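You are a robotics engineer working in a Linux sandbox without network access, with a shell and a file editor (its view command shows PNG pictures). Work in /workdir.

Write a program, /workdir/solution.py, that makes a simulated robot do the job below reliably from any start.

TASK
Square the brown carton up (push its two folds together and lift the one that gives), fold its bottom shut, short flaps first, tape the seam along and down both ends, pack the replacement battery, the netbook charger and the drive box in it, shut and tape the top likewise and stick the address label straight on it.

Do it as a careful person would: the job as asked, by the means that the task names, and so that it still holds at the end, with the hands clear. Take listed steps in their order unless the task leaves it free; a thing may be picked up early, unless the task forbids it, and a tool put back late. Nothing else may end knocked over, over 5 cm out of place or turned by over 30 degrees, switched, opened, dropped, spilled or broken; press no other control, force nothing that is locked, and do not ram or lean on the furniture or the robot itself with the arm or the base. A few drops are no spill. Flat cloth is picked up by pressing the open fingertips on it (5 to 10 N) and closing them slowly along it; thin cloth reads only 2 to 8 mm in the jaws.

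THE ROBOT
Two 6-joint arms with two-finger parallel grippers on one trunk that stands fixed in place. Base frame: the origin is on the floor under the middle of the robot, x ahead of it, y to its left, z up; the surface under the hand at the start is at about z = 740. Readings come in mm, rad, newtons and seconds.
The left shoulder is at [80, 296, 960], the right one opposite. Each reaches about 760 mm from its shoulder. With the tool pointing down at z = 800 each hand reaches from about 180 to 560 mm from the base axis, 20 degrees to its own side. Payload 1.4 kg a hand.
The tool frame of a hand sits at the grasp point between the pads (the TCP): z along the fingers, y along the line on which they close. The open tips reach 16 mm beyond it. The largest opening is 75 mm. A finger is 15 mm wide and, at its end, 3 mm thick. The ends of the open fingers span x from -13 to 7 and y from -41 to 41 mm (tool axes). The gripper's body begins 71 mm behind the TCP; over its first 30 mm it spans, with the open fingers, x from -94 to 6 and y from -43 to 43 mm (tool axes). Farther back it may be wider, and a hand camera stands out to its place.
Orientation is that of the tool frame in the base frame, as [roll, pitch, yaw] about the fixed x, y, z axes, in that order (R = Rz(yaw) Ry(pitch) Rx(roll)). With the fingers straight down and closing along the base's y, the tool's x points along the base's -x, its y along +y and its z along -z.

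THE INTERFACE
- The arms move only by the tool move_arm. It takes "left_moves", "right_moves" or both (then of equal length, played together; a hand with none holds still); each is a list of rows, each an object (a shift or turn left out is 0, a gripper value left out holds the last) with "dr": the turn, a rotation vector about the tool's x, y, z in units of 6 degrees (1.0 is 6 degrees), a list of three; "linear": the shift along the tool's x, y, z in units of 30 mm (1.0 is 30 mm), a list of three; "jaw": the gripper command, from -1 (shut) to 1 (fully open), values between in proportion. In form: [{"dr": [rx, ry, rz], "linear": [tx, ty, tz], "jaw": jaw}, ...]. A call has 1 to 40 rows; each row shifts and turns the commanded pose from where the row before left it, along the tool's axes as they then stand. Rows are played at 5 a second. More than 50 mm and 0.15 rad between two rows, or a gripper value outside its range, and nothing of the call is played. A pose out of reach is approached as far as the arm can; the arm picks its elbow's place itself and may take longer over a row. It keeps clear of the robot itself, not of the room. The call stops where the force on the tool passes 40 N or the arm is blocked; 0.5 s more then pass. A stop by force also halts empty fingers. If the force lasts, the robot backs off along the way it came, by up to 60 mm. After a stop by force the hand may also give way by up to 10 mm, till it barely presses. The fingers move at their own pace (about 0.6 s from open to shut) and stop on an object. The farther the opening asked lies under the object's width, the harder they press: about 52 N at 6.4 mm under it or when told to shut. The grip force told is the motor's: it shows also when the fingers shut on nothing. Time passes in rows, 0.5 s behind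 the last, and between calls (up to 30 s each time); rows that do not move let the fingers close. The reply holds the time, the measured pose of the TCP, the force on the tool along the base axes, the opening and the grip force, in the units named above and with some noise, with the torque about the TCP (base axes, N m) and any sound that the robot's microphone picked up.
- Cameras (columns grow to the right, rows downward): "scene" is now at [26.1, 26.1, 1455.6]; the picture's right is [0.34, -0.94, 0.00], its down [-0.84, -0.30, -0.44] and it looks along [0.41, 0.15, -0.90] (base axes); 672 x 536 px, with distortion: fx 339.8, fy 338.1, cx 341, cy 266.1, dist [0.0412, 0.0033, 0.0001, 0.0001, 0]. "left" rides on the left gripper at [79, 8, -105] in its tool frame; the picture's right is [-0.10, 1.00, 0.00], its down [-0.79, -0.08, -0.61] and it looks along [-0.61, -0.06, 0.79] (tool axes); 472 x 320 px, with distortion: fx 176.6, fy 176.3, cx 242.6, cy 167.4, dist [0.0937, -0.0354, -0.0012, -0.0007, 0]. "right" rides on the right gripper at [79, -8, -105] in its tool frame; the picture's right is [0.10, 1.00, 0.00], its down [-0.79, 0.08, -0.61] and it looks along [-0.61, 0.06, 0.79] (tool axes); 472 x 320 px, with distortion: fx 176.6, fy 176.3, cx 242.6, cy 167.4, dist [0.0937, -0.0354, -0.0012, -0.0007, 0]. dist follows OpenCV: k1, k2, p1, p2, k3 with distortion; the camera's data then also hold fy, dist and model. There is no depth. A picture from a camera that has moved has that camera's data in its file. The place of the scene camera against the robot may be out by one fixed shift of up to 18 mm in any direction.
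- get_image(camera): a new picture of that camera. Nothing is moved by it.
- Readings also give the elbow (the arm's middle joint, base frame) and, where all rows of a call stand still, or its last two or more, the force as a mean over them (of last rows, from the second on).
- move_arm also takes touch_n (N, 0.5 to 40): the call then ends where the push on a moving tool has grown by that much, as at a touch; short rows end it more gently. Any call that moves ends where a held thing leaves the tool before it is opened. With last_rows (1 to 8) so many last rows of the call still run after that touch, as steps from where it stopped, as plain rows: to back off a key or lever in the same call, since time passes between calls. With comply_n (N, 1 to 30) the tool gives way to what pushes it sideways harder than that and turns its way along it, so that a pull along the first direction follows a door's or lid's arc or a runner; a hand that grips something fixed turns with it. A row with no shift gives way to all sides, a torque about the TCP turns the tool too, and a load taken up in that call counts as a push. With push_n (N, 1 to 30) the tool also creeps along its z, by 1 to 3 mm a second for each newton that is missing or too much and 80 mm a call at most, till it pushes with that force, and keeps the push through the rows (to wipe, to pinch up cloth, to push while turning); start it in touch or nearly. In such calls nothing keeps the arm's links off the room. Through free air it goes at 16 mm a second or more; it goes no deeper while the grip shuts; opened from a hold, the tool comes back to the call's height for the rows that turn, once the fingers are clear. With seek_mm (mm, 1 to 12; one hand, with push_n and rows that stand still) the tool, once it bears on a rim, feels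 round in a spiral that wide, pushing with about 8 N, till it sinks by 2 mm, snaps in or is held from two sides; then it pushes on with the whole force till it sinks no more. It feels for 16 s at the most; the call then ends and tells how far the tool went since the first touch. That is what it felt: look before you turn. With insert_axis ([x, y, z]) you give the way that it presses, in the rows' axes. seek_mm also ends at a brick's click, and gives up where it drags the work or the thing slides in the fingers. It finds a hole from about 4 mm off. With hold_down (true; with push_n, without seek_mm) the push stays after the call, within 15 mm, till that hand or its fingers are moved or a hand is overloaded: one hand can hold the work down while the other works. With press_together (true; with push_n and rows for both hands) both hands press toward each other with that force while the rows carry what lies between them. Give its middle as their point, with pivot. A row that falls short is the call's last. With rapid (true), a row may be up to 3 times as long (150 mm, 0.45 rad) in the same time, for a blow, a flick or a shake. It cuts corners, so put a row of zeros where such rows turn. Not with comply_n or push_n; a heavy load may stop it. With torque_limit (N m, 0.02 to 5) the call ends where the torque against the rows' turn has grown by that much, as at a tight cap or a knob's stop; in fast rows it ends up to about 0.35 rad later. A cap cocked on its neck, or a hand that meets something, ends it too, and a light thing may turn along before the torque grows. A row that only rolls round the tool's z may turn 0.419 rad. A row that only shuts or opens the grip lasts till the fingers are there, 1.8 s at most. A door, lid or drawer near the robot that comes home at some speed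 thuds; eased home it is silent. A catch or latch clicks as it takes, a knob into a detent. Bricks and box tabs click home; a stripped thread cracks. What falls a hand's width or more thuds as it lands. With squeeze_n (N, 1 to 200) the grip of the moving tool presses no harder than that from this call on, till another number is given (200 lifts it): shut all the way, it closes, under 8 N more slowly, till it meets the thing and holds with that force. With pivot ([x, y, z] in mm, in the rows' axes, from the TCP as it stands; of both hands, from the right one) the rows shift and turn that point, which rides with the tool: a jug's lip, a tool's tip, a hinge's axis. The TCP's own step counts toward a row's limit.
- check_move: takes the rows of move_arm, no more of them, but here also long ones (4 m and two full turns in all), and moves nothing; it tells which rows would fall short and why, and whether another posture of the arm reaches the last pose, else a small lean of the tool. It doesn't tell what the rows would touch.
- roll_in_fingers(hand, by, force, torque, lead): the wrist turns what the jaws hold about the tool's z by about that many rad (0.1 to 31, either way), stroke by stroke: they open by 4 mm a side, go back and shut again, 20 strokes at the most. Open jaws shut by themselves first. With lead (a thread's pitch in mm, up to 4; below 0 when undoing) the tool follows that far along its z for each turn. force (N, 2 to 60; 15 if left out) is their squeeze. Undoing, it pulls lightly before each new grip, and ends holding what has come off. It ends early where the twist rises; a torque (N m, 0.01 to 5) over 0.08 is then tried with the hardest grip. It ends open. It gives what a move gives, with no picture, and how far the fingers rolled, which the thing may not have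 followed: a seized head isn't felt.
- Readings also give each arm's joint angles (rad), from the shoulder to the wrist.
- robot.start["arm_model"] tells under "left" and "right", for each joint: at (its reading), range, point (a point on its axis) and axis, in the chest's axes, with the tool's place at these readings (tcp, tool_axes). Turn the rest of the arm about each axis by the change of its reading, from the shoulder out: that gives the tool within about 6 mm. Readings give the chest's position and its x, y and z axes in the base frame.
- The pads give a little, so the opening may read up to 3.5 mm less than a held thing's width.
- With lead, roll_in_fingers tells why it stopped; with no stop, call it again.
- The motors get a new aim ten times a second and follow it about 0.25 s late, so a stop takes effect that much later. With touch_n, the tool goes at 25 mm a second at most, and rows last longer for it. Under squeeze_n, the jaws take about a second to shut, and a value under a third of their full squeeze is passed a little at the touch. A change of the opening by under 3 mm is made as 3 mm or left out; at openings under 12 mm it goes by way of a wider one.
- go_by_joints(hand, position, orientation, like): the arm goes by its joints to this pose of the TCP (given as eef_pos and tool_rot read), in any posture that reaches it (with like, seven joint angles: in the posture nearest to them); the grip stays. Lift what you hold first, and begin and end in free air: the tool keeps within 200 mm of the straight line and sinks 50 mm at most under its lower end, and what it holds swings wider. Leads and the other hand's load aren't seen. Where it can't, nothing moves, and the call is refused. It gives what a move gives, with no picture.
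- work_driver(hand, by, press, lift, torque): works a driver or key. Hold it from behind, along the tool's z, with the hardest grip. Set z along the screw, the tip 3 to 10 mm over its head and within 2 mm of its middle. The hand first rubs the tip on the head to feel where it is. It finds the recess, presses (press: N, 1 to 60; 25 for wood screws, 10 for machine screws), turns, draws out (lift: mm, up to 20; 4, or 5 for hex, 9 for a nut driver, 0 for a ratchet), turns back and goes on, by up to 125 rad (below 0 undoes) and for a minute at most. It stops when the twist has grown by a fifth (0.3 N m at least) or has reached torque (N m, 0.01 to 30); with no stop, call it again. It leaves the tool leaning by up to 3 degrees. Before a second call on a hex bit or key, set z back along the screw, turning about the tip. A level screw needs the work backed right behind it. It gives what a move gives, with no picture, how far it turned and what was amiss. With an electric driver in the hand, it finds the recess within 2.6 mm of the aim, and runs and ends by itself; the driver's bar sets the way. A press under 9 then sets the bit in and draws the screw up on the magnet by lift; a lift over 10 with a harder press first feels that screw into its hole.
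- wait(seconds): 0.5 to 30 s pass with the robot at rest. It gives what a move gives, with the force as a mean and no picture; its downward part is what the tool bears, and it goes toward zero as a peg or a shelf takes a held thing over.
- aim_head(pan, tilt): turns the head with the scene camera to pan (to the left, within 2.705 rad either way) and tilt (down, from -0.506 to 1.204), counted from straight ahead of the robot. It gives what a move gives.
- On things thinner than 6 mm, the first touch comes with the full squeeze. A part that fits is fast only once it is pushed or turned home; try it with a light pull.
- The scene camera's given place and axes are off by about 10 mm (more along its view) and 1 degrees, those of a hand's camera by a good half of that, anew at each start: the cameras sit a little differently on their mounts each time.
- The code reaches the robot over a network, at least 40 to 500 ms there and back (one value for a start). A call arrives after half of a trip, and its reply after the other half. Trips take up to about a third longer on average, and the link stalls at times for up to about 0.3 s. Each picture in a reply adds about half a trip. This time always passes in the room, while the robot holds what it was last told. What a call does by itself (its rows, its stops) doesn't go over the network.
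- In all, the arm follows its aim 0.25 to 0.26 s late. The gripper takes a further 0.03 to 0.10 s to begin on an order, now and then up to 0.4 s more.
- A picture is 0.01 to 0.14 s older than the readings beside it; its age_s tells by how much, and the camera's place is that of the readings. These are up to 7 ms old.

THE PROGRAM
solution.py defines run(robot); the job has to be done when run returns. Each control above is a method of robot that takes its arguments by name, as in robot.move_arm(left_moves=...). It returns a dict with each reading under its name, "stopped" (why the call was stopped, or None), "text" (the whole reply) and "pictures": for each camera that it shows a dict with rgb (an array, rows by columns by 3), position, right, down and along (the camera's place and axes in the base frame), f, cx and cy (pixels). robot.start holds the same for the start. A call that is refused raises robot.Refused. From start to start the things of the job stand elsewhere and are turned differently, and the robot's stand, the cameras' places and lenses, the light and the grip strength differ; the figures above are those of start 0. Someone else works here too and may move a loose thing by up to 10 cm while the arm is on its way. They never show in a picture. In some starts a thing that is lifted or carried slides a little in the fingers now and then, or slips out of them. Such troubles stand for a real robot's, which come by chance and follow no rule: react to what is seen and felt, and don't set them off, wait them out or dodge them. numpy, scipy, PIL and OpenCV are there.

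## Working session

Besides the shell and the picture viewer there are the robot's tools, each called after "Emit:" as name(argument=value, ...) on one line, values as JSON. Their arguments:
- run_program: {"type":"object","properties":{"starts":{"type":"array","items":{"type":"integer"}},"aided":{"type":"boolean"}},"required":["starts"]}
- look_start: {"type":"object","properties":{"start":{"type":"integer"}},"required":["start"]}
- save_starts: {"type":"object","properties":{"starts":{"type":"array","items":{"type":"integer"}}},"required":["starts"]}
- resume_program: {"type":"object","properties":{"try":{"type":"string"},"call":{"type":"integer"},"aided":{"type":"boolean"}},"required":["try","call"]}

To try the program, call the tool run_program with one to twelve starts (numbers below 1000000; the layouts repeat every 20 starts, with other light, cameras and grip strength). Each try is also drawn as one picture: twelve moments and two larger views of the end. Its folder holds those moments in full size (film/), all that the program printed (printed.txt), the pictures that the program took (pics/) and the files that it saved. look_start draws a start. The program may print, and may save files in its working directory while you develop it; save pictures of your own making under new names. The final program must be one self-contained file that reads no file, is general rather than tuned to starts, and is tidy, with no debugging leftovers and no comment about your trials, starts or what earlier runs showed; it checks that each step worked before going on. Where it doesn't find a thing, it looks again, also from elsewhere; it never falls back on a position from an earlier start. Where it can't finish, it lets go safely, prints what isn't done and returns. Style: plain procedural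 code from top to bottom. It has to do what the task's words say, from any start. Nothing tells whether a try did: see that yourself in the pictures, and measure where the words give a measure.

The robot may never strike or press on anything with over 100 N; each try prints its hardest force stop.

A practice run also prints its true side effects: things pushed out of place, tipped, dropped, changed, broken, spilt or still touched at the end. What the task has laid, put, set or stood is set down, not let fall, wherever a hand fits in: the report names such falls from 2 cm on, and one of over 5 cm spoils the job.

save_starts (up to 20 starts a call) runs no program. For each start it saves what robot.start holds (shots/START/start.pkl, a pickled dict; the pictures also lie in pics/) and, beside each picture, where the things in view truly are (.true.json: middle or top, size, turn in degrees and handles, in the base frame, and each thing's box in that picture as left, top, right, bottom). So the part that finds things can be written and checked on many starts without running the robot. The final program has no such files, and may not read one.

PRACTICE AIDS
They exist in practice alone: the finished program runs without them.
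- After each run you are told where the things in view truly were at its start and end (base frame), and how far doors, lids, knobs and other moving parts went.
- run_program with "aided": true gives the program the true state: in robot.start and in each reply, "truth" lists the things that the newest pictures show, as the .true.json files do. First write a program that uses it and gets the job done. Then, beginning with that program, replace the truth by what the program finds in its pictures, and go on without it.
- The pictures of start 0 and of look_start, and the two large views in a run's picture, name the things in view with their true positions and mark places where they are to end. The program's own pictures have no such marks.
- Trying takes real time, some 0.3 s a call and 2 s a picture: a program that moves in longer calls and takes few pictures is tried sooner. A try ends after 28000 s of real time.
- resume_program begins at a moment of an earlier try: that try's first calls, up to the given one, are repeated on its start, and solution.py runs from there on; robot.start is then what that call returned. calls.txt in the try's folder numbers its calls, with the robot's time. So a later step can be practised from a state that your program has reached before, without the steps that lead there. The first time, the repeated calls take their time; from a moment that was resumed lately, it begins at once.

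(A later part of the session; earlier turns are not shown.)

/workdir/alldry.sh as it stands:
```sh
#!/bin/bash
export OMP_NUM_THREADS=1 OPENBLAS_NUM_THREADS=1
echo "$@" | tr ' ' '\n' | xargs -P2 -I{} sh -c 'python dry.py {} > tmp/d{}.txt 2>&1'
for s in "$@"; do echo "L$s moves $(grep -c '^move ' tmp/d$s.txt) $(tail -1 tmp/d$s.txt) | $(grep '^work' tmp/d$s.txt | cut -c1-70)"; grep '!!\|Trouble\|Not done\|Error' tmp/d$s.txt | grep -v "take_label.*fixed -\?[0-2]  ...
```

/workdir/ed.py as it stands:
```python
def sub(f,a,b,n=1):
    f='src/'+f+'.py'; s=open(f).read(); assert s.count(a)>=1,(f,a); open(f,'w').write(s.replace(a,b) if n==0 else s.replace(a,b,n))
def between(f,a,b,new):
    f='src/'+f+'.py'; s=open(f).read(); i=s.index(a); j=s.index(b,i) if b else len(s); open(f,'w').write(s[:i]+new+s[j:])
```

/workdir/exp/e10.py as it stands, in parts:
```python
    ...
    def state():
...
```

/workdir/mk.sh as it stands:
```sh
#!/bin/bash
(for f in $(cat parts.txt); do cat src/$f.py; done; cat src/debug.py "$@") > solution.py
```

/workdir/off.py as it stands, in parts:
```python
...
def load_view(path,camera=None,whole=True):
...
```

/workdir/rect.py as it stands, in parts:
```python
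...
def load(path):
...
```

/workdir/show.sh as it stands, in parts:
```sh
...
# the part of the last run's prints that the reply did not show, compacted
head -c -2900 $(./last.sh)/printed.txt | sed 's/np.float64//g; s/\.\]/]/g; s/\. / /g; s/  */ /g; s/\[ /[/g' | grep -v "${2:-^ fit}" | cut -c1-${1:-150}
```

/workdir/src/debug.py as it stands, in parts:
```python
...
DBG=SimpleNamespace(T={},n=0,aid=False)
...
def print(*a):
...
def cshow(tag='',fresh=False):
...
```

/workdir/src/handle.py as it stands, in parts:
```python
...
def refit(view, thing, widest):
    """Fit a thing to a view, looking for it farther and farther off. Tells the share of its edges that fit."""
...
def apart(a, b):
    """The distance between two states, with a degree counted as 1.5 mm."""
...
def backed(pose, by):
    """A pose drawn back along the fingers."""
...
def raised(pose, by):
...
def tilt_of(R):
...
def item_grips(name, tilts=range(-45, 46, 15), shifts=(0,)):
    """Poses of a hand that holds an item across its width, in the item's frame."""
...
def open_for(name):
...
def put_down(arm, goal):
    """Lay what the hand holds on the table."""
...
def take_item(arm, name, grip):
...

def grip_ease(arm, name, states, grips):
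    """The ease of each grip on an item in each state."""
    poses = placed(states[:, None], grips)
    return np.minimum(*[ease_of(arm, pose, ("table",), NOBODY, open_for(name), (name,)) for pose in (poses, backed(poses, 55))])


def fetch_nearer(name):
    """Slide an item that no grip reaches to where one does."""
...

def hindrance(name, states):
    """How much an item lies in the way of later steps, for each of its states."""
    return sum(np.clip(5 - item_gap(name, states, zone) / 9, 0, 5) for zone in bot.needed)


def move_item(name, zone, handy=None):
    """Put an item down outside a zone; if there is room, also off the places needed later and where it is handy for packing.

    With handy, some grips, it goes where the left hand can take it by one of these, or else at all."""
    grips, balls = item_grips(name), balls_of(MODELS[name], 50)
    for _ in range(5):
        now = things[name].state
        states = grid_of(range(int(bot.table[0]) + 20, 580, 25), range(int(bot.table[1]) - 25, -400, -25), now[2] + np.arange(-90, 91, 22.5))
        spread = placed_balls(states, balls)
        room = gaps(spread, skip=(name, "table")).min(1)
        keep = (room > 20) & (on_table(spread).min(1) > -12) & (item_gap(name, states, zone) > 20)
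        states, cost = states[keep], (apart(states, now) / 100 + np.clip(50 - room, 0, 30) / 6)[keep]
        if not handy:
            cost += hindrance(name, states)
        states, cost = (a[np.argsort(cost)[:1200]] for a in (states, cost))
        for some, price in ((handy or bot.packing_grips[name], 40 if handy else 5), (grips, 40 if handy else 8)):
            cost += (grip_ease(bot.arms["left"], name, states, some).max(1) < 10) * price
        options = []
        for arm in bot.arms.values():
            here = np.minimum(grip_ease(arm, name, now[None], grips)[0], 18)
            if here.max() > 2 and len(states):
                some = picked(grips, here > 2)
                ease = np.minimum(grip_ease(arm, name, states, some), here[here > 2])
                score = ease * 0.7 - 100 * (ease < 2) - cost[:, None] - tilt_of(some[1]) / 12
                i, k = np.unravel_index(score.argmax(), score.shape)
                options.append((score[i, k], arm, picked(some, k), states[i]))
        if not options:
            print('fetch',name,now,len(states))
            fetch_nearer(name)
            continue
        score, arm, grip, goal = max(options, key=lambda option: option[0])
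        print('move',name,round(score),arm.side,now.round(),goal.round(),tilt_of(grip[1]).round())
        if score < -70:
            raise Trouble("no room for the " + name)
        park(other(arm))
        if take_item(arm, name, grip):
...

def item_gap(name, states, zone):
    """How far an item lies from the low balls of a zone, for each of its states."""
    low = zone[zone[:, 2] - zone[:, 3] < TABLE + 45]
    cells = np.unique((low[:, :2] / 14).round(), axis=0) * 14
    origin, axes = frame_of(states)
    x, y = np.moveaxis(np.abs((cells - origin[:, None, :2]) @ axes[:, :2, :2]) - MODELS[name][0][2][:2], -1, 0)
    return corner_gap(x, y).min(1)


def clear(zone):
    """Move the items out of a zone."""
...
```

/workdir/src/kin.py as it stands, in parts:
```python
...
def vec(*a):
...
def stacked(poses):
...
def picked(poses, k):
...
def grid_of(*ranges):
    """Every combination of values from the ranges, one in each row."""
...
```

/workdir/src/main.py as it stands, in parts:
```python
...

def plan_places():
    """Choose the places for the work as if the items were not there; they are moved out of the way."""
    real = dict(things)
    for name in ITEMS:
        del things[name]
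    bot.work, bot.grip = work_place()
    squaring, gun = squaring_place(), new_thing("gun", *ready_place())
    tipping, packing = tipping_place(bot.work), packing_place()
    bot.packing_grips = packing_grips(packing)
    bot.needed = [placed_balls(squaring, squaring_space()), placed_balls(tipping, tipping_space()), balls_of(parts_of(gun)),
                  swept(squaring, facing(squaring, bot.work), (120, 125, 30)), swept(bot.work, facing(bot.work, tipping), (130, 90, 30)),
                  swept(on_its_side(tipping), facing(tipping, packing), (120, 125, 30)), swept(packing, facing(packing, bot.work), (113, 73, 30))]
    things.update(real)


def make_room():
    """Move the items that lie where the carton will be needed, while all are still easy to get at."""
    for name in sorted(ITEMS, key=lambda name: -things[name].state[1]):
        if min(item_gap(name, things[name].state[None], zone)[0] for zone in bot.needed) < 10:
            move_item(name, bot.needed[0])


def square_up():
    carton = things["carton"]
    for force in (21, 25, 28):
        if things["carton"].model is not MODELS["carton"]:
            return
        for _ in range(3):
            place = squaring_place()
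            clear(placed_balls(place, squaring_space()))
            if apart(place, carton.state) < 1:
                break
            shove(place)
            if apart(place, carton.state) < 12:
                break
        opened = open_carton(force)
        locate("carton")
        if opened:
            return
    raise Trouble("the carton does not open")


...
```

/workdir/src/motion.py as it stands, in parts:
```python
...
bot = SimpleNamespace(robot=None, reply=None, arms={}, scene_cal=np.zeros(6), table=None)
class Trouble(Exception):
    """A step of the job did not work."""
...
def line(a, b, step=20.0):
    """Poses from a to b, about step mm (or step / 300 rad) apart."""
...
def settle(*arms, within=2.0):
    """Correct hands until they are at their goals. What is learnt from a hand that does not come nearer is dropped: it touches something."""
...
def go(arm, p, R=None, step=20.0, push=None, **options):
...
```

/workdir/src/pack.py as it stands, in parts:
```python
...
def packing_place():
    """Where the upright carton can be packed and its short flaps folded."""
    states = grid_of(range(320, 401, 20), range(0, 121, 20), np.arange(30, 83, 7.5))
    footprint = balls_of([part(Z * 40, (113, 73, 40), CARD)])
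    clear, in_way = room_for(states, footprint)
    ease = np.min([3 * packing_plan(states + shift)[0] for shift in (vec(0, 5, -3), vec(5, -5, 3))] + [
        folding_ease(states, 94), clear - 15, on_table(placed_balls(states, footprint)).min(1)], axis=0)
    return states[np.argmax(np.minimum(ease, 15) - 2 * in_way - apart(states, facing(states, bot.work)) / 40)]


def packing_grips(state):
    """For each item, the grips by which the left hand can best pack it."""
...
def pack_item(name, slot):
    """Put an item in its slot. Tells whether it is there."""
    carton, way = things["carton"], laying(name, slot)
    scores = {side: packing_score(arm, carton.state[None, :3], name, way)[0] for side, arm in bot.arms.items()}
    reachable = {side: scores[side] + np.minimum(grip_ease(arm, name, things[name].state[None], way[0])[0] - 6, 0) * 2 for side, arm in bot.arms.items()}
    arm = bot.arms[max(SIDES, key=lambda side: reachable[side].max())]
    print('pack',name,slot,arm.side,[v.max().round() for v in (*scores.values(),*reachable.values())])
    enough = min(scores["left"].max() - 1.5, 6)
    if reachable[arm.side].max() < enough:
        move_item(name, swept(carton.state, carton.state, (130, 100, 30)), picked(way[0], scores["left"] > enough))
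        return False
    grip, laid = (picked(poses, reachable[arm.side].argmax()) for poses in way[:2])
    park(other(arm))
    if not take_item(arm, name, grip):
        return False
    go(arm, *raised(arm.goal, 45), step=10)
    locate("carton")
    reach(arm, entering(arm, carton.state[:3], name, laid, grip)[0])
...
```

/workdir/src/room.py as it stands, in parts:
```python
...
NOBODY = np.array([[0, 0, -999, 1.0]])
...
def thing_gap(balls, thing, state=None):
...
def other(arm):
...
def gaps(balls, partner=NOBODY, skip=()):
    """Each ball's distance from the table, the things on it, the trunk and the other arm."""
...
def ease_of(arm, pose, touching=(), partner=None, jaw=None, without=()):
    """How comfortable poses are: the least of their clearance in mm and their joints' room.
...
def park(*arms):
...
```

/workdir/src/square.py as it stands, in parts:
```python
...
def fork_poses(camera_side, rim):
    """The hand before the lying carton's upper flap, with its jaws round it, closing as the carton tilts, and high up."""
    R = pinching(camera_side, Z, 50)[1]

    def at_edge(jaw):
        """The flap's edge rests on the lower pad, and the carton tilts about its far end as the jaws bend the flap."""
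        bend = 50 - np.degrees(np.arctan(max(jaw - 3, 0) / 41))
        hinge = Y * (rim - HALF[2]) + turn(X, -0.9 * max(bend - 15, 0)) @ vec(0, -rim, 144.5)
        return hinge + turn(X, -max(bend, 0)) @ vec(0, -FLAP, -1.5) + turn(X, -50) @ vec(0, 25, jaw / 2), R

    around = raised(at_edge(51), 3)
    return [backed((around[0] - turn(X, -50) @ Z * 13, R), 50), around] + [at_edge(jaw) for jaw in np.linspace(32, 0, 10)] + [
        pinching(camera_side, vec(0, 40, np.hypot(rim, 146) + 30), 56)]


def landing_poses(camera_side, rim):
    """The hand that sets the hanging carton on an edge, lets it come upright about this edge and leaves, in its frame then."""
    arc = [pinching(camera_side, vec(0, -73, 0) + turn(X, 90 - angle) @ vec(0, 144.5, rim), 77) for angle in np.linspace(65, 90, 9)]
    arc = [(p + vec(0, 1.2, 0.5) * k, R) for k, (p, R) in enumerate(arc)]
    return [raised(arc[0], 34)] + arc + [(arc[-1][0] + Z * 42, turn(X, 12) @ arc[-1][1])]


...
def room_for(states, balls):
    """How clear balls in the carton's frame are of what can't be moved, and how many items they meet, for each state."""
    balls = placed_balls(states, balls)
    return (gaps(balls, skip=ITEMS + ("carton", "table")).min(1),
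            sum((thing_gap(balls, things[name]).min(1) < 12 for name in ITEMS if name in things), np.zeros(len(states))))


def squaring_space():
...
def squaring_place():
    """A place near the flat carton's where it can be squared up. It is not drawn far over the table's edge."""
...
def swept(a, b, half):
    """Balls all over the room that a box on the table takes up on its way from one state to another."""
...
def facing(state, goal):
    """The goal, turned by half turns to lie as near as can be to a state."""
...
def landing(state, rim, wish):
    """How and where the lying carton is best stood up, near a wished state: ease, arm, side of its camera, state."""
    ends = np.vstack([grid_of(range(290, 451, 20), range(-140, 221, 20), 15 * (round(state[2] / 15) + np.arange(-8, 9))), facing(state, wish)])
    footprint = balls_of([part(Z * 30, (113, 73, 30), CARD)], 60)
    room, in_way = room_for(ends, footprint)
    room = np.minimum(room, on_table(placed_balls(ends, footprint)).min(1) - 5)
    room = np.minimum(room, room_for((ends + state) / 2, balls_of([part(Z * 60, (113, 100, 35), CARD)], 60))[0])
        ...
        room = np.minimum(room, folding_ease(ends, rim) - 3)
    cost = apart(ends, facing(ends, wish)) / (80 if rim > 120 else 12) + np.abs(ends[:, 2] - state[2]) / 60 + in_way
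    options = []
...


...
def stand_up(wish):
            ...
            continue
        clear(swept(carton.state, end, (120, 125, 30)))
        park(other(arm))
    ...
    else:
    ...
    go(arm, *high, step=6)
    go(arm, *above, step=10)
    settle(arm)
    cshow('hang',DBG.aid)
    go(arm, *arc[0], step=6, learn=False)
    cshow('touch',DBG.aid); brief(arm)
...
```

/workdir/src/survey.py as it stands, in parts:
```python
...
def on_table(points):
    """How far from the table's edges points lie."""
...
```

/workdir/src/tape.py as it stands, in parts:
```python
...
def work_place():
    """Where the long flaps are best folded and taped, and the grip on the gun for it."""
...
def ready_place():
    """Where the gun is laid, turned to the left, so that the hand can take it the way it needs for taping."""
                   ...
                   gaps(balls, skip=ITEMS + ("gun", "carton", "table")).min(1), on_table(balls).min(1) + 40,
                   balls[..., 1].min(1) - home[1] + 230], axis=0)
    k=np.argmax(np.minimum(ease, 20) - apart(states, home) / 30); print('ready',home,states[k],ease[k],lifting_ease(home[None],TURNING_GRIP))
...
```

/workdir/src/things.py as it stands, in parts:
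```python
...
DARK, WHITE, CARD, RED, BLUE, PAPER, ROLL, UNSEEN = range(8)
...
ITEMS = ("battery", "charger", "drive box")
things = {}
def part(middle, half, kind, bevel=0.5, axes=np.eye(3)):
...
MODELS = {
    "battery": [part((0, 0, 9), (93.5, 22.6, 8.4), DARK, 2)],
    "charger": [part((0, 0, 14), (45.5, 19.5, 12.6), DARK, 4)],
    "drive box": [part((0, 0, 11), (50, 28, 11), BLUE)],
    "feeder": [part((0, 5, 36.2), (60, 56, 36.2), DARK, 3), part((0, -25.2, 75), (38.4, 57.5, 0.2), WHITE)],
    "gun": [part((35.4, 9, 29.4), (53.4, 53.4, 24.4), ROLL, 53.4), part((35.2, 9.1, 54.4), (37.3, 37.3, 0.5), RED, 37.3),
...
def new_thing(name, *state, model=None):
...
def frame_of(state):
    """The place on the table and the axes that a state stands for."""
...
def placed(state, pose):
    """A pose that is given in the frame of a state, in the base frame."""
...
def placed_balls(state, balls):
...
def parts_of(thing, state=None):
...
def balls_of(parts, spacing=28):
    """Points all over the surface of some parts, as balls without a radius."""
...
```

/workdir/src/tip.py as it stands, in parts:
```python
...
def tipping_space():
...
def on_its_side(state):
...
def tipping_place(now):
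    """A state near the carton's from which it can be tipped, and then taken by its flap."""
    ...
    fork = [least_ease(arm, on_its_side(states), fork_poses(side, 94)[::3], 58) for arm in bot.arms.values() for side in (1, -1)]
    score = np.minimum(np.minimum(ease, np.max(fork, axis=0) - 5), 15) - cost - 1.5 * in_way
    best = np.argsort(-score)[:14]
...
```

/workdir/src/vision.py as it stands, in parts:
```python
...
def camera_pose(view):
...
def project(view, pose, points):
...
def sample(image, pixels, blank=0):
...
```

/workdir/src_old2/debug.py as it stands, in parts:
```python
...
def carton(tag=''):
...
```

```bash
cd /workdir && grep -ho '"name": "folded [a-z]* t-shirt[^}]*' shots/*/pics/*.true.json | sort | uniq | head -4; python - <<'E'
from ed import *
between('handle','def hindrance(name, states):','def item_gap(','''def hindrance(name, states):
    """How much an item lies in the way of later steps, for each of its states."""
    return sum(np.clip(5 - item_gap(name, states, zone) / 7, 0, 5) for zone in bot.needed)


def awkwardness(name, states):
    """How hard it will be for the left hand to take an item for packing, beside the carton as it then stands."""
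    new_thing("open carton", *bot.packing, 94, 0, 0, 0, 0, 0, model=standing)
    ease = [grip_ease(bot.arms["left"], name, states, grips, ITEMS + ("carton",)).max(1) for grips in (bot.packing_grips[name], item_grips(name))]
    del things["open carton"]
    return 5 * (ease[0] < 10) + 8 * (np.maximum(*ease) < 10)


def best_move(name, zone, handy, movable):
    """The best way to put an item down outside a zone: score, arm, grip and goal. The movable items may have to give way."""
    grips, now = item_grips(name), things[name].state
    states = grid_of(np.arange(bot.table[0] + 12, 600, 25), np.arange(bot.table[1] - 14, -400, -24), now[2] + np.arange(-90, 91, 15))
    states = states[(item_gap(name, states, zone) > 16) & (apart(states, now) > 20)]
    spread = placed_balls(states, balls_of(MODELS[name], 50))
    room = gaps(spread, skip=movable + (name, "table")).min(1)
    cost = apart(states, now) / 100 + np.clip(50 - room, 0, 30) / 6 + sum(3 * (thing_gap(spread, things[item]).min(1) < 35) for item in movable)
    cost += 99 * ((room < 20) | (on_table(spread).min(1) < -12)) + (0 if handy else hindrance(name, states))
    states, cost = (a[np.argsort(cost)[:min(1200, (cost < 99).sum())]] for a in (states, cost))
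    if handy:
        cost += sum(40 * (grip_ease(bot.arms["left"], name, states, some, movable).max(1) < 10) for some in (handy, grips))
    else:
        cost += awkwardness(name, states)
    options = [(-np.inf, None, None, None)]
    for arm in bot.arms.values():
        here = np.minimum(grip_ease(arm, name, now[None], grips)[0], 18)
        if here.max() > 2 and len(states):
            some = picked(grips, here > 2)
            ease = np.minimum(grip_ease(arm, name, states, some, movable), here[here > 2])
            score = ease * 0.7 - 100 * (ease < 2) - cost[:, None] - tilt_of(some[1]) / 12
            i, k = np.unravel_index(score.argmax(), score.shape)
            options.append((score[i, k], arm, picked(some, k), states[i]))
    return max(options, key=lambda option: option[0])


def move_item(name, zone, handy=None, movable=()):
    """Put an item down outside a zone; if there is room, also off the places needed later and where it is handy for packing.

    With handy, some grips, it goes where the left hand can take it by one of these, or else at all."""
    for _ in range(6):
        score, arm, grip, goal = best_move(name, zone, handy, movable)
        if arm is None:
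            print('fetch',name,things[name].state)
            fetch_nearer(name)
            continue
        print('move',name,round(score),arm.side,things[name].state.round(),goal.round(),tilt_of(grip[1]).round(),movable)
        if score < -70:
            raise Trouble("no room for the " + name)
        if movable:
            place = placed_balls(goal, balls_of([part(Z, MODELS[name][0][2] + vec(12, 20, 0), UNSEEN)], 14))
            for item in [item for item in movable if item_gap(item, things[item].state[None], place)[0] < 10]:
                move_item(item, np.vstack([zone, place]))
            movable = ()
            continue
        park(other(arm))
        if take_item(arm, name, grip):
            go(arm, *raised(arm.goal, 45), step=10)
            put_down(arm, goal)
            return
    raise Trouble("the %s could not be moved" % name)


def items_after(name):
    return tuple(item for item in ITEMS[ITEMS.index(name) + 1:] if item in things)


''')
sub('handle','''def grip_ease(arm, name, states, grips):
    """The ease of each grip on an item in each state."""
    poses = placed(states[:, None], grips)
    return np.minimum(*[ease_of(arm, pose, ("table",), NOBODY, open_for(name), (name,)) for pose in (poses, backed(poses, 55))])''','''def grip_ease(arm, name, states, grips, without=()):
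    """The ease of each grip on an item in each state."""
    poses = placed(states[:, None], grips)
    return np.minimum(*[ease_of(arm, pose, ("table",), NOBODY, open_for(name), without + (name,)) for pose in (poses, backed(poses, 55))])''')
sub('pack','''picked(way[0], scores["left"] > enough))''','''picked(way[0], scores["left"] > enough), items_after(name))''')
between('main','def plan_places():','def square_up','''def plan_places():
    """Choose the places for the work as if the items were not there; they are moved out of the way."""
    real = dict(things)
    for name in ITEMS:
        del things[name]
    bot.work, bot.grip = work_place()
    squaring, gun = squaring_place(), new_thing("gun", *ready_place())
    tipping, bot.packing = tipping_place(bot.work), packing_place()
    bot.packing_grips = packing_grips(bot.packing)
    upturned, upright = landing(squaring, 161, bot.work)[3], landing(on_its_side(tipping), 94, bot.packing)[3]
    bot.needed = [placed_balls(squaring, squaring_space()), placed_balls(tipping, tipping_space()), balls_of(parts_of(gun))]
    bot.needed += [swept(a, facing(a, b), (122, 85, 30)) for a, b in (
        (upturned, bot.work), (bot.work, tipping), (upright, bot.packing), (bot.packing, bot.work))]
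    things.update(real)


def make_room():
    """Move the items that lie where the carton will be needed, while all are still easy to get at."""
    for name in ITEMS:
        if min(item_gap(name, things[name].state[None], zone)[0] for zone in bot.needed) < 10:
            move_item(name, bot.needed[0], None, items_after(name))


''')
sub('square','np.hypot(rim, 146) + 30), 56)]','np.hypot(rim, 146) + 52), 56)]')
sub('square','return [raised(arc[0], 34)] + arc','return [raised(arc[0], 56)] + arc')
sub('square','clear(swept(carton.state, end, (120, 125, 30)))','clear(swept(end, end, (116, 86, 30)))')
sub('square','+ np.abs(ends[:, 2] - state[2]) / 60 + in_way','+ np.abs(ends[:, 2] - state[2]) / 60 + 3 * in_way')
sub('square','''    footprint = balls_of([part(Z * 30, (113, 73, 30), CARD)], 60)
    room, in_way = room_for(ends, footprint)
''','''    footprint = balls_of([part(Z * 30, (113, 73, 30), CARD)], 60)
    room, in_way = room_for(ends, footprint)[0], room_for(ends, balls_of([part(Z * 15, (116, 86, 1), CARD)], 35))[1]
''')
sub('square','''    go(arm, *above, step=10)
    settle(arm)
    cshow('hang',DBG.aid)''','''    go(arm, *above, step=10)
    go(arm, *raised(arc[0], 34), step=8)
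    settle(arm)
    cshow('hang',DBG.aid)''')
sub('tip','- cost - 1.5 * in_way','- cost - 3 * in_way')
sub('pack','np.minimum(ease, 15) - 2 * in_way','np.minimum(ease, 15) - 3 * in_way')
E
./mk.sh exp/whole.py; cat exp/whole.py; (time ./alldry.sh 11 6 18 1 ) 2>&1
```

```text
def run(robot): whole(robot)
L11 moves 8 dry end, calls 498 cpu 159 | work 4 [425. -60. 150.] [-54.   21.4   6. ] 127.83917916110613 12.6139
L6 moves 7 dry end, calls 472 cpu 154 | work 3 [425. -60. 150.] [-54.   21.4   6. ] 118.82824522796732 12.6139
   !! 432 ['go', 'take_label', 'label'] ['r'] margin 53 trunk 99 arms 99 fixed -3 
L18 moves 6 dry end, calls 469 cpu 152 | work 4 [425. -60. 150.] [-54.   21.4   6. ] 127.83917916110613 12.6139
   !! 430 ['take_label', 'label', 'attempt'] ['r'] margin 53 trunk 99 arms 99 fixed 3 
L1 moves 3 dry end, calls 454 cpu 121 | work 4 [425. 120. 170.] [10.9 25.1  7.2] 138.21005888312965 13.9199095

real	5m7.522s
user	9m18.247s
sys	0m21.632s
```

```bash
cd /workdir && for s in 11 6 18; do echo L$s; grep "^move\|^pack\|Trouble\|^landing\|^tipping\|^fetch\|^drag\|^shove\|=====" tmp/d$s.txt | sed 's/np.float64//g; s/ t None//' | cut -c1-150 | grep -v "===== \(1[1-5]\|[4-7]\)"; done; grep -h -i "t-shirt" runs/088_start34/../088_start34/log.txt | head -2; python - <<'E'
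import pickle
d=pickle.load(open('/workdir/runs/088_start34/ck_survey.pkl','rb'))
for n,t in d['T'].items():
    if 'shirt' in n: print(t)
print(list(d['T']))
E
```

```text
L11
===== 0 plan the work
tipping [ 425. -160.  360.] score 7 way 0 tools 28
===== 1 make room
move battery 6 left [398. 267.  96.] [592. 184.  96.] 15.0 ('charger', 'drive box')
move drive box -12 left [542. 191. 164.] [492. 208.  89.] 15.0 ()
move battery 8 left [398. 267.  96.] [592. 184.  96.] 15.0 ()
move charger 5 left [449.  58. 149.] [292. 232.  89.] 0.0 ('drive box',)
move charger 5 left [449.  58. 149.] [292. 232.  89.] 0.0 ()
move drive box -8 left [492. 208.  89.] [467. 208.  89.] 0.0 ()
===== 2 square the carton up
shove [ 470.5 -155.2  -93.5] [ 455.5 -155.2  -93.5] 20 [(array([-33., -31.,  24.]), (15.0)), (array([170.,  28.,  25.]), (0.0))]
===== 3 stand it bottom up
landing 12.0 right 1 [ 370. -120.  -90.]
drag [ 370. -120.  -90.] [425. -60. -30.] left -1.0 -1.0 -30.0 0.0 110 10
===== 8 tip the carton over
tipping [ 425.2 -200.1  360. ] score 5 way 0 tools 28
tipping [ 425.2 -200.1  360. ] score 15 way 0 tools 28
===== 9 stand it upright
landing 12.377024573818375 right -1 [430.   0. 285.]
===== 10 pack it
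drag [430.   0. 285.] [400.  40. 255.] left -1.0 -1.0 -10.0 0.0 82 7
move drive box -13 left [467. 208.  89.] [ 317. -320.  119.] 45.0 ()
pack battery [-0. 32.] left [(7.0), (4.0), (7.0), (-373.0)]
pack charger [-58. -13.] right [(6.0), (9.0), (6.0), (9.0)]
pack drive box [ 50. -18.] right [(8.0), (-82.0), (-206.0), (-82.0)]
move drive box 12 right [ 317. -320.  119.] [ 317. -248.  119.] 0.0 ()
pack drive box [ 50. -18.] left [(8.0), (-82.0), (8.0), (-82.0)]
drag [400.  40. 255.] [425. -60. 330.] left 1.0 -1.0 -30.0 0.0 130 12
L6
===== 0 plan the work
tipping [ 405. -100.  320.] score 9 way 0 tools 14
===== 1 make room
move battery 12 left [512. 214.  33.] [500. 239.  18.] 0.0 ('charger', 'drive box')
move battery 12 left [512. 214.  33.] [500. 239.  18.] 0.0 ()
move charger 2 right [636. -62. 162.] [325. 215. 252.] 45.0 ('drive box',)
move charger 2 right [636. -62. 162.] [325. 215. 252.] 45.0 ()
move drive box -10 right [589.  69.  74.] [250. 215.  89.] 45.0 ()
===== 2 square the carton up
===== 3 stand it bottom up
landing 14.173492849574023 right 1 [350. -60. -75.]
drag [350. -60. -75.] [425. -60. -30.] left 1.0 -1.0 -30.0 0.0 100 9
===== 8 tip the carton over
tipping [385.2 -80.1 320. ] score 9 way 0 tools 14
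tipping [385.2 -80.1 320. ] score 15 way 0 tools 14
===== 9 stand it upright
landing 14.518862037417067 right -1 [390. -40. 285.]
===== 10 pack it
drag [390. -40. 285.] [400.    0.  247.5] left -1.0 -1.0 -10.0 0.0 82 7
pack battery [-0. 32.] left [(7.0), (4.0), (4.0), (-291.0)]
move battery 11 left [500. 239.  18.] [575. 191.  93.] 0.0 ('charger', 'drive box')
move battery 11 left [500. 239.  18.] [575. 191.  93.] 0.0 ()
pack battery [-0. 32.] left [(7.0), (4.0), (7.0), (-347.0)]
pack charger [-58. -13.] right [(9.0), (9.0), (9.0), (9.0)]
pack drive box [ 50. -18.] left [(6.0), (-75.0), (6.0), (-89.0)]
drag [400.    0.  247.5] [425. -60. 330.] left -1.0 -1.0 -30.0 0.0 120 11
L18
===== 0 plan the work
tipping [ 405. -100.  320.] score 9 way 0 tools 14
===== 1 make room
move battery 11 left [360. 143. 106.] [352. 222. 166.] 0.0 ('charger', 'drive box')
move battery 11 left [360. 143. 106.] [352. 222. 166.] 0.0 ()
move charger 9 left [517.  46.  10.] [527. 222.  70.] 15.0 ('drive box',)
move charger 9 left [517.  46.  10.] [527. 222.  70.] 15.0 ()
move drive box -8 left [624. -48. 155.] [277. 102. 110.] 45.0 ()
===== 2 square the carton up
===== 3 stand it bottom up
landing 12.711791572907138 right 1 [ 390. -120.  -90.]
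drag [ 390. -120.  -90.] [425. -60. -30.] left -1.0 -1.0 -30.0 0.0 110 10
===== 8 tip the carton over
tipping [ 405.2 -100.1  320. ] score 9 way 0 tools 14
tipping [ 405.2 -100.1  320. ] score 15 way 0 tools 14
===== 9 stand it upright
landing 12.705622087995902 right 1 [390. -60. 285.]
===== 10 pack it
drag [390. -60. 285.] [400.    0.  247.5] left -1.0 -1.0 -10.0 0.0 92 8
move drive box 0 left [277. 102. 110.] [277. 126.  80.] 30.0 ()
pack battery [-0. 32.] left [(7.0), (4.0), (7.0), (-208.0)]
pack charger [-58. -13.] left [(9.0), (9.0), (9.0), (-250.0)]
pack drive box [ 50. -18.] left [(6.0), (-75.0), (6.0), (-89.0)]
drag [400.    0.  247.5] [425. -60. 330.] left -1.0 -1.0 -30.0 0.0 120 11
{'name': 'folded blue t-shirt', 'centre': [313.0, -630.0, 771.0], 'size': [189.0, 229.0, 21.0], 'yaw': -89.0, 'tilt': 0, 'foot_top_z': [758.0, 783.0]}
{'name': 'folded grey t-shirt', 'centre': [305.0, -638.0, 750.0], 'size': [189.0, 229.0, 21.0], 'yaw': -91.0, 'tilt': 0, 'foot_top_z': [738.0, 762.0]}
['brown carton', 'replacement battery', 'brown carton inside', 'netbook charger', 'drive box', 'address label', 'brown carton back bottom flap', 'brown carton back wall', 'brown carton back top flap', 'brown carton front bottom flap', 'brown carton left bottom flap', 'brown carton left wall', 'brown carton front top flap', 'brown carton left top flap', 'red tape gun', 'label feeder', 'folded blue t-shirt', 'folded grey t-shirt', 'carton leaflet', 'brown carton right top flap', 'brown carton right wall']
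```

```bash
cd /workdir && python - <<'E'
from ed import *
between('handle','''        if movable:
            place =''','''        park(other(arm))
        if take_item(arm, name, grip):''','''        now = things[name].state[None]
        if not handy and item_gap(name, now, zone) > 10 and hindrance(name, goal[None]) > hindrance(name, now) - 2:
            return
        place = placed_balls(goal, balls_of([part(Z, MODELS[name][0][2] + vec(12, 20, 0), UNSEEN)], 14))
        in_way = [item for item in movable if item_gap(item, things[item].state[None], place) < 10]
        if in_way or movable and grip_ease(arm, name, goal[None], stacked([grip])) < 5:
            for item in in_way:
                move_item(item, np.vstack([zone, place]))
            movable = ()
            continue
''')
sub('square','(thing_gap(balls, things[name]).min(1) < 12 for','(thing_gap(balls, things[name]).min(1) < 19 for')
sub('tape','balls[..., 1].min(1) - home[1] + 230]','balls[..., 1].min(1) - home[1] + 195]')
E
cat src/label.py; grep -n "heard\|=====" runs/081_start22/log.txt | sed -n 1,200p | cut -c1-110 | awk '{printf "%s | ", $0} END {print ""}' | sed 's/  */ /g' | cut -c1-5000
```

```text
# ---------------------------------------------------------------- the label
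# It is pinched at the end that sticks out of the feeder, and laid along the seam. A label's frame has y toward its free end.

FREE = 98.0                                     # its length beyond the fingertips
PIN = 30.0


def pinch_at(camera_side, pitch, y, z):
    return tip_pose(vec(0, y, z), pinching(camera_side, Z, pitch)[1])


def peeling_poses(camera_side, pitch):
    """The hand before the feeder, at the label and on its way off with it, in the feeder's frame."""
    return [pinch_at(camera_side, pitch, y - 67, z + 75) for y, z in ((-34, 5), (0, 2), (-4, 14), (-20, 35), (-50, 70), (-55, 135))]


def sticking_poses(camera_side, pitch):
    """The hand that brings the label's free end down on the carton and swings down about it, in the label's frame there."""
    return [pinch_at(camera_side, pitch, 57 - FREE * np.cos(a), 4 + FREE * np.sin(a) + up)
            for a, up in zip(np.radians(np.r_[pitch + 12, np.linspace(pitch + 12, 0, 13)]), [40] + [0] * 13)]


def leaving_poses(camera_side, pitch):
    """The hand that slips off the label once that is pressed on."""
    return [pinch_at(camera_side, pitch, 57 - FREE + y, 4 + z) for y, z in ((0, 3), (-8, 5), (-16, 6), (-30, 10), (-45, 28))]


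def on_top(spot, pose):
    """A pose in the frame of a label that lies at a spot of the shut carton."""
    return placed(things["carton"].state, raised(placed(spot, pose), 97 - TABLE))


def fingertips(spot, R, y, z=0):
    return on_top(spot, tip_pose(vec(0, y, z) + Z * 7.5 * np.abs(R[..., 2, :1]), R))


def pinner(arm, spot, partner):
    """The ease and the orientation of the hand that pins the label's free end down while the other lets go of it."""
    R = tools((0, 15, 30, 45, 55), 20, 30)
    ease = np.minimum(*[ease_of(arm, fingertips(spot, R, PIN, z), ("carton",), partner, 0) for z in (0, 45)])
    k = np.argmax(np.minimum(ease, 15) - tilt_of(R) / 15)
    return ease[k], R[k]


def presser(spot):
    """The arm that presses the label on, and its orientation with the fingertips side by side."""
    R, options = tools((0, 15, 30, 42), 30, 30), []
    R = R[np.abs(R[:, 2, 1]) < 0.01]
    for arm in bot.arms.values():
        ease = np.min([ease_of(arm, fingertips(spot, R, y, z), ("carton",), NOBODY, 36) for y in (-48, 48) for z in (0, 35)], axis=0)
        score = np.minimum(ease, 15) + 8 * np.abs(R[:, 0, 1]) - tilt_of(R) / 15
        options.append((score.max(), arm, R[score.argmax()]))
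    return max(options, key=lambda option: option[0])[1:]


def label_plan():
    """The ease, the arm, the side of its camera and its pitch to take the label with, the spot for it, the pitch there and the other hand's orientation."""
    options = []
    for arm in bot.arms.values():
        for camera_side in (1, -1):
            taking = max((min(ease_of(arm, placed(things["feeder"].state, stacked(peeling_poses(camera_side, pitch))), ("feeder",), NOBODY, 30, ITEMS).min(), 18)
                          - abs(pitch - 35) / 5, pitch) for pitch in range(25, 56, 5))
            for y, way, pitch in grid_of((-22, 22), (-90, 90), (35, 45)):
                spot = vec(0, y, way)
                poses = on_top(spot, stacked(sticking_poses(camera_side, pitch) + leaving_poses(camera_side, pitch)))
                ease = ease_of(arm, poses, ("carton",), NOBODY, 10).min()
                if ease > 0:
                    pressing, R = pinner(other(arm), spot, body(arm, joints_for(arm, *picked(poses, [-5, -1]))[0], 10).reshape(-1, 4))
                    options.append((min(ease, taking[0], pressing) - pitch / 10, arm, camera_side, taking[1], spot, pitch, R))
    return max(options, key=lambda option: option[0], default=(-99,))


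def take_label(arm, camera_side, pitch):
    feeder = things["feeder"]
    park(other(arm))
    arm.jaw = 30
    for _ in range(3):
        reach(arm, placed(feeder.state, peeling_poses(camera_side, pitch)[0]))
        if locate("feeder", arm.side) < 20:
            break
    tshow('feeder')
    before, at, *away = [placed(feeder.state, pose) for pose in peeling_poses(camera_side, pitch)]
    go(arm, *before, step=6)
    settle(arm)
    go(arm, *at, step=5)
    set_jaw(arm, 0, squeeze_n=40); brief(arm)
    if arm.width > 2.5:
        set_jaw(arm, 30)
        go(arm, *before, step=6, learn=False)
        raise Trouble("the jaws caught the feeder")
    follow((arm, sum((line(a, b, 6) for a, b in zip([at] + away, away)), [])), learn=False)
    arm.holds = np.array([(x, 0, z, 12) for x in (-30, 0, 30) for z in (30, 70, 105)], float)


def dab(arm, spot, R, y):
    go(arm, *fingertips(spot, R, y, 16), step=8)
    go(arm, *fingertips(spot, R, y, 2), step=6, learn=False)
    press(arm, [fingertips(spot, R, y)] * 3, -Z * 8); brief(arm)


def stick_label(arm, camera_side, spot, pitch, R):
    helper = other(arm)
    for _ in range(3):
        reach(arm, on_top(spot, sticking_poses(camera_side, pitch)[0]))
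        if still_there("carton"):
            break
    above, first, *arc = [on_top(spot, pose) for pose in sticking_poses(camera_side, pitch)]
    go(arm, *above, step=8)
    go(arm, *raised(first, 12), step=6)
    settle(arm); lshow()
    follow((arm, line(arm.goal, first, 4) + arc), learn=False); brief(arm); lshow()
    arm.holds = ()
    helper.jaw = 0
    reach(helper, fingertips(spot, R, PIN, 45))
    dab(helper, spot, R, PIN)
    arm.jaw = 8
    off = [on_top(spot, pose) for pose in leaving_poses(camera_side, pitch)]
    follow((arm, [raised(arc[-1], z) for z in (1, 2, 3)] + sum((line(a, b, 4) for a, b in zip(off, off[1:])), [])), learn=False); lshow()
    park(arm)
    let_off(helper, Z * 35)


def press_label(spot):
    arm, R = presser(spot)
    park(other(arm))
    arm.jaw = 36
    reach(arm, fingertips(spot, R, 12, 35))
    for y in (12, -10, -30, -48, 30, 48):
        dab(arm, spot, R, y)
        let_off(arm, Z * 16)
    go(arm, *raised(arm.goal, 20))


def check_label(spot):
    """Find the label on the carton and see that it lies along the seam."""
    locate("carton")
    place, axes = on_top(spot, (np.zeros(3), np.eye(3)))
    yaw = things["carton"].state[2] + spot[2]
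    label = SimpleNamespace(name="label", state=vec(*place[:2], yaw), model=[part(Z * 97.5, (38, 57, 0.2), WHITE)])
    fit = refit(look("scene"), label, 35)
    print('label fit',fit,label.state,place,yaw); lshow()
    if fit < 0.42 or abs(label.state[2] - yaw) > 10:
        raise Trouble("the label does not lie straight on the carton")


def label():
    if label_plan()[0] < -3:
        slide("carton", facing(things["carton"].state, bot.work), [Z * 97], 75, 10)
    ease, *plan = label_plan()
    if ease < -10:
        raise Trouble("the label can't be brought to the carton")
    arm, camera_side, taking_pitch, spot, pitch, R = plan
    print('label',round(ease),arm.side,*plan[1:5],R[:,2],R[:,1])
    take_label(arm, camera_side, taking_pitch)
    stick_label(arm, camera_side, spot, pitch, R)
    press_label(spot)
    check_label(spot)
4:===== 0 plan the work t 162.4 | 11:===== 1 make room t 179.2 | 27:===== 2 square the carton up t 324.1 | 56:===== 3 stand it bottom up t 425.6 | 73:===== 4 fold the bottom's short flaps t 486.9 | 85:===== 5 fold the bottom's long flaps t 552.1 | 110:===== 6 lay the tape gun ready t 714.6 | 117:===== 7 tape the bottom t 770.4 | 128: [417] heard: rip | 131: [419] heard: rip | 136: [423] heard: rip | 139: [425] heard: rip | 141: [429] heard: rip | 143: [430] heard: rip | 145: [431] heard: rip, rip | 148: [437] heard: rip, rip | 150: [438] heard: rip | 152: [439] heard: rip | 159: [445] heard: rip | 167: [454] heard: snap | 173:===== 8 tip the carton over t 997.1 | 199:===== 9 stand it upright t 1123.7 | 215:===== 10 pack it t 1222.0 | 245:===== 11 fold the top's short flaps t 1469.3 | 256:===== 12 fold the top's long flaps t 1533.7 | 284:===== 13 tape the top t 1730.2 | 297: [851] heard: rip | 300: [853] heard: rip | 306: [858] heard: rip |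 309: [864] heard: rip | 311: [865] heard: rip | 313: [866] heard: rip, rip | 316: [874] heard: rip, rip | 318: [875] heard: rip | 320: [876] heard: rip | 327: [882] heard: rip | 329: [883] heard: rip | 331: [884] heard: rip | 337: [891] heard: snap | 342:===== 14 put the tape gun back t 1963.8 | 349:===== 15 stick the label on t 2006.2 | 
```

```bash
cd /workdir && sed -n '117,172p' runs/081_start22/log.txt | cut -c1-130; for r in 22 37 31; do grep -n "heard\|===== \(7\|13\)" runs/081_start$r/log.txt | sed 's/.*\[\([0-9]*\)\] heard: /\1:/; s/.*=====/\n==/' | tr '\n' ' '; echo; done; cat t27.py
```

```text
===== 7 tape the bottom t 770.4
take gun right 21.9
    l p [360.3  85.9 922.6] err [ 1.6 -1.7  4.7] [-0.6 -0.5 -0.2] felt [  0.9  -0.4 -18. ] F [-0. -1. 18.] w 29.7
29.999999999999993 [ 88.    0.  177.9]
#401 held c [436.  50. 856.] -22.0 n [   0    0 -100] lw:87
   in hand gun ('right', 'left', 'scene') [0.9 0.1 0.8] [-3.5 -0.4  1.  -0.3  0.8 -0.4]
      centre [ 589.2   -8.5 1075.6] true [585.0, -7.0, 1078.0] z [-38.3 -92.4  -1.6] roller [578.2  -1.4 926.4] {'yaw': -17.0, 'ti
    r p [ 565.8    1.2 1045.7] err [ 1.2 -3.  -7.4] [-0.5  1.2 -0.6] felt [-0. -0.  0.] F [ 4.  1. -4.] w 21.9
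    r p [ 564.5    3.2 1054.5] err [-0.1 -1.   1.4] [ 0.1 -0.   0. ] felt [ 0.  0. -0.] F [ 0.  0. -4.] w 21.9
   (-134, -36) [-2. -2. -0.] [0. 1. 0.]
   (-126, -36) [ 0. -2. -1.] [1. 1. 1.]
  [417] heard: rip
   (-125, -36) [-3. -3.  4.] [6. 1. 0.]
   (-125, -26) [-0.  1.  1.] [6. 0. 1.]
  [419] heard: rip
   (-125, -13) [ 0. -0.  2.] [ 5. -0.  0.]
   (-126, -11) [-6. -5. 10.] [0. 1. 0.]
   (-126, 18) [ 3.  6. -9.] [0. 0. 0.]
   (-102, 19) [ 1. -0. -1.] [ 0.  0. -0.]
  [423] heard: rip
   (-97, 13) [ 1.  1. -3.] [ 0.  0. -1.]
   (-95, 12) [ 2. -2.  1.] [ 1.  0. -6.]
  [425] heard: rip
   (-85, 12) [-1.  0.  3.] [  1.  -1. -11.]
  [429] heard: rip
   (-55, 12) [-0. -1.  4.] [  1.  -0. -12.]
  [430] heard: rip
   (-20, 12) [-0. -1.  4.] [  1.  -0. -11.]
  [431] heard: rip, rip
   (20, 12) [-2.  0.  5.] [  1.  -0. -11.]
    l p [540.8  79.  918.6] err [ 3.1 -4.6  4.3] [-2.  -0.7 -0.1] felt [ -0.6   1.8 -12.7] F [ 5. -1. 14.] w 0.0
  [437] heard: rip, rip
   (60, 12) [-2.  2.  5.] [  1.  -1. -12.]
  [438] heard: rip
   (85, 12) [1. 3. 5.] [  0.  -1. -11.]
  [439] heard: rip
   (98, 12) [3. 1. 3.] [ 0. -1. -7.]
   (100, 13) [-1.  2.  0.] [ 0.  0. -1.]
   (112, 17) [-0. -2.  4.] [-0.  0. -0.]
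   (130, 12) [ 0. -1.  3.] [-0. -0. -0.]
   (129, -14) [ 2. -1.  1.] [-1. -1. -1.]
   (125, -17) [-2. -1.  1.] [-1.  0. -0.]
  [445] heard: rip
   (125, -19) [-7.  4.  1.] [-4. -0. -0.]
   (125, -32) [-6.  4. -5.] [-4.  0. -1.]
   (125, -44) [-2.  1. -4.] [-4.  0. -0.]
   (126, -42) [-4.  2. -5.] [0. 1. 1.]
   (127, -40) [-0.  0. -3.] [-0.  1.  1.]
   (135, -40) [ 6. -3. -1.] [-0.  1.  1.]
   (160, -35) [-1. -0.  1.] [-0. -1. -0.]
  [454] heard: snap
   in hand gun ('right',) [0.7] [ 1.7 -0.2  5.1 -0.3  4.  -0.4]
#466  gun true [430.0, -459.0, 769.0] 33.0 0 mine [ 427.  -460.3   33.3]
   fit carton scene 0.58 0.53 0.52 0.52 [445.9  36.5 166.2]
#470 done c [442.  34. 856.] -14.0 n [   0    0 -100] lw:87
== checkpoint 8 call 470
 == 7 tape the bottom t 770.4 417:rip 419:rip 423:rip 425:rip 429:rip 430:rip 431:rip, rip 437:rip, rip 438:rip 439:rip 445:rip 454:snap  == 13 tape the top t 1730.2 851:rip 853:rip 858:rip 864:rip 865:rip 866:rip, rip 874:rip, rip 875:rip 876:rip 882:rip 883:rip 884:rip 891:snap 
 == 7 tape the bottom t 788.3 424:rip 426:rip 431:rip 437:rip 438:rip, rip 439:rip, rip 447:rip, rip 448:rip, rip 449:rip 455:rip 464:snap  == 13 tape the top t 1879.7 924:rip 925:rip 931:rip 932:rip 937:rip 938:rip, rip 939:rip, rip 944:rip, rip 945:rip, rip 946:rip 952:rip 953:rip 954:rip 958:snap 
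 == 7 tape the bottom t 1068.5 583:rip 585:rip 590:rip 596:rip 597:rip, rip 598:rip, rip 603:rip 604:rip 605:rip 611:rip 620:snap 
exec(open('off.py').read())
def wall(v,k,top):
    o,F=frame_of(things['carton'].state); ys,zs=np.meshgrid(np.arange(-80,80,.5),np.arange(top+15,-10,-.5))
    P=o+np.dstack([ys*0+113*k,ys*k,zs])@F.T; im=sample(v.rgb[:,:,::-1].copy(),project(v,camera_pose(v),P))
    im=cv2.convertScaleAbs(im,alpha=1.6)
    for z in range(0,top+1,10): cv2.line(im,(0,int((top+15-(top-z))*2)),(12,int((top+15-(top-z))*2)),(255,255,255))
    return im
if __name__=='__main__':
  for i,(f,k) in enumerate((('end1',1),('end-1',-1),('s6_50',1),('s4',1),('s3',-1))):
    v=load_view('runs/075_start33/%s.pkl'%f,'right' if f=='s3' else 'left'); cv2.imwrite('tmp/f%d.png'%i,wall(v,k,97))
```

```bash
cd /workdir && cat > t61.py <<'E'
exec(open('off.py').read())
def face(v,k,top):
    o,F=frame_of(things['carton'].state)
    if k==0:
        xs,ys=np.meshgrid(np.arange(-125,125,.5),np.arange(80,-80,-.5)); P=o+np.dstack([xs,ys,xs*0+top])@F.T
    else:
        ys,zs=np.meshgrid(np.arange(-80,80,.5),np.arange(top+15,top-145,-.5)); P=o+np.dstack([ys*0+113*k,ys*k,zs])@F.T
    im=sample(v.rgb[:,:,::-1].copy(),project(v,camera_pose(v),P)); im=cv2.convertScaleAbs(im,alpha=150/np.median(im[100:220,40:120].max(-1)))
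    if k:
        for z in range(0,130,10): cv2.line(im,(0,(15+z)*2),(20 if z%50==0 else 10,(15+z)*2),(255,255,255))
    return im
if __name__=='__main__':
  rows=[]
  for f in sys.argv[1:]:
    v=load_view(f); t=things['carton']; top=164 if max(p[0][2] for p in t.model)>120 else 97
    refit(v,t,35); k=1 if frame_of(t.state)[1][0,0]<0 else -1
    rows.append(np.hstack([face(v,0,top),face(v,k,top)]))
  cv2.imwrite('tmp/m.png',np.vstack([np.hstack(rows[i:i+2]) for i in range(0,len(rows),2)]))
E
ls runs/081_start22/v4[67]*.pkl runs/081_start22/v9[01]*.pkl runs/081_start37/v4[78]*.pkl runs/081_start37/v9[78]*.pkl | tr '\n' ' '
```

```text
runs/081_start22/v466_right.pkl runs/081_start22/v469_scene.pkl runs/081_start22/v472_scene.pkl runs/081_start22/v479_scene.pkl runs/081_start22/v902_right.pkl runs/081_start22/v905_scene.pkl runs/081_start22/v908_scene.pkl runs/081_start22/v913_right.pkl runs/081_start37/v476_right.pkl runs/081_start37/v479_scene.pkl runs/081_start37/v482_scene.pkl runs/081_start37/v488_scene.pkl runs/081_start37/v972_right.pkl runs/081_start37/v975_scene.pkl runs/081_start37/v978_scene.pkl runs/081_start37/v985_right.pkl 
```

```bash
cd /workdir && python t61.py runs/081_start22/v472_scene.pkl runs/081_start22/v908_scene.pkl runs/081_start37/v482_scene.pkl runs/081_start37/v978_scene.pkl 2>&1 | tail -3
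```

```text
   fit carton scene 0.61 0.61 [445.5  36.2 166.9]
   fit carton scene 0.64 0.63 [437.6 -77.7 163.7]
```

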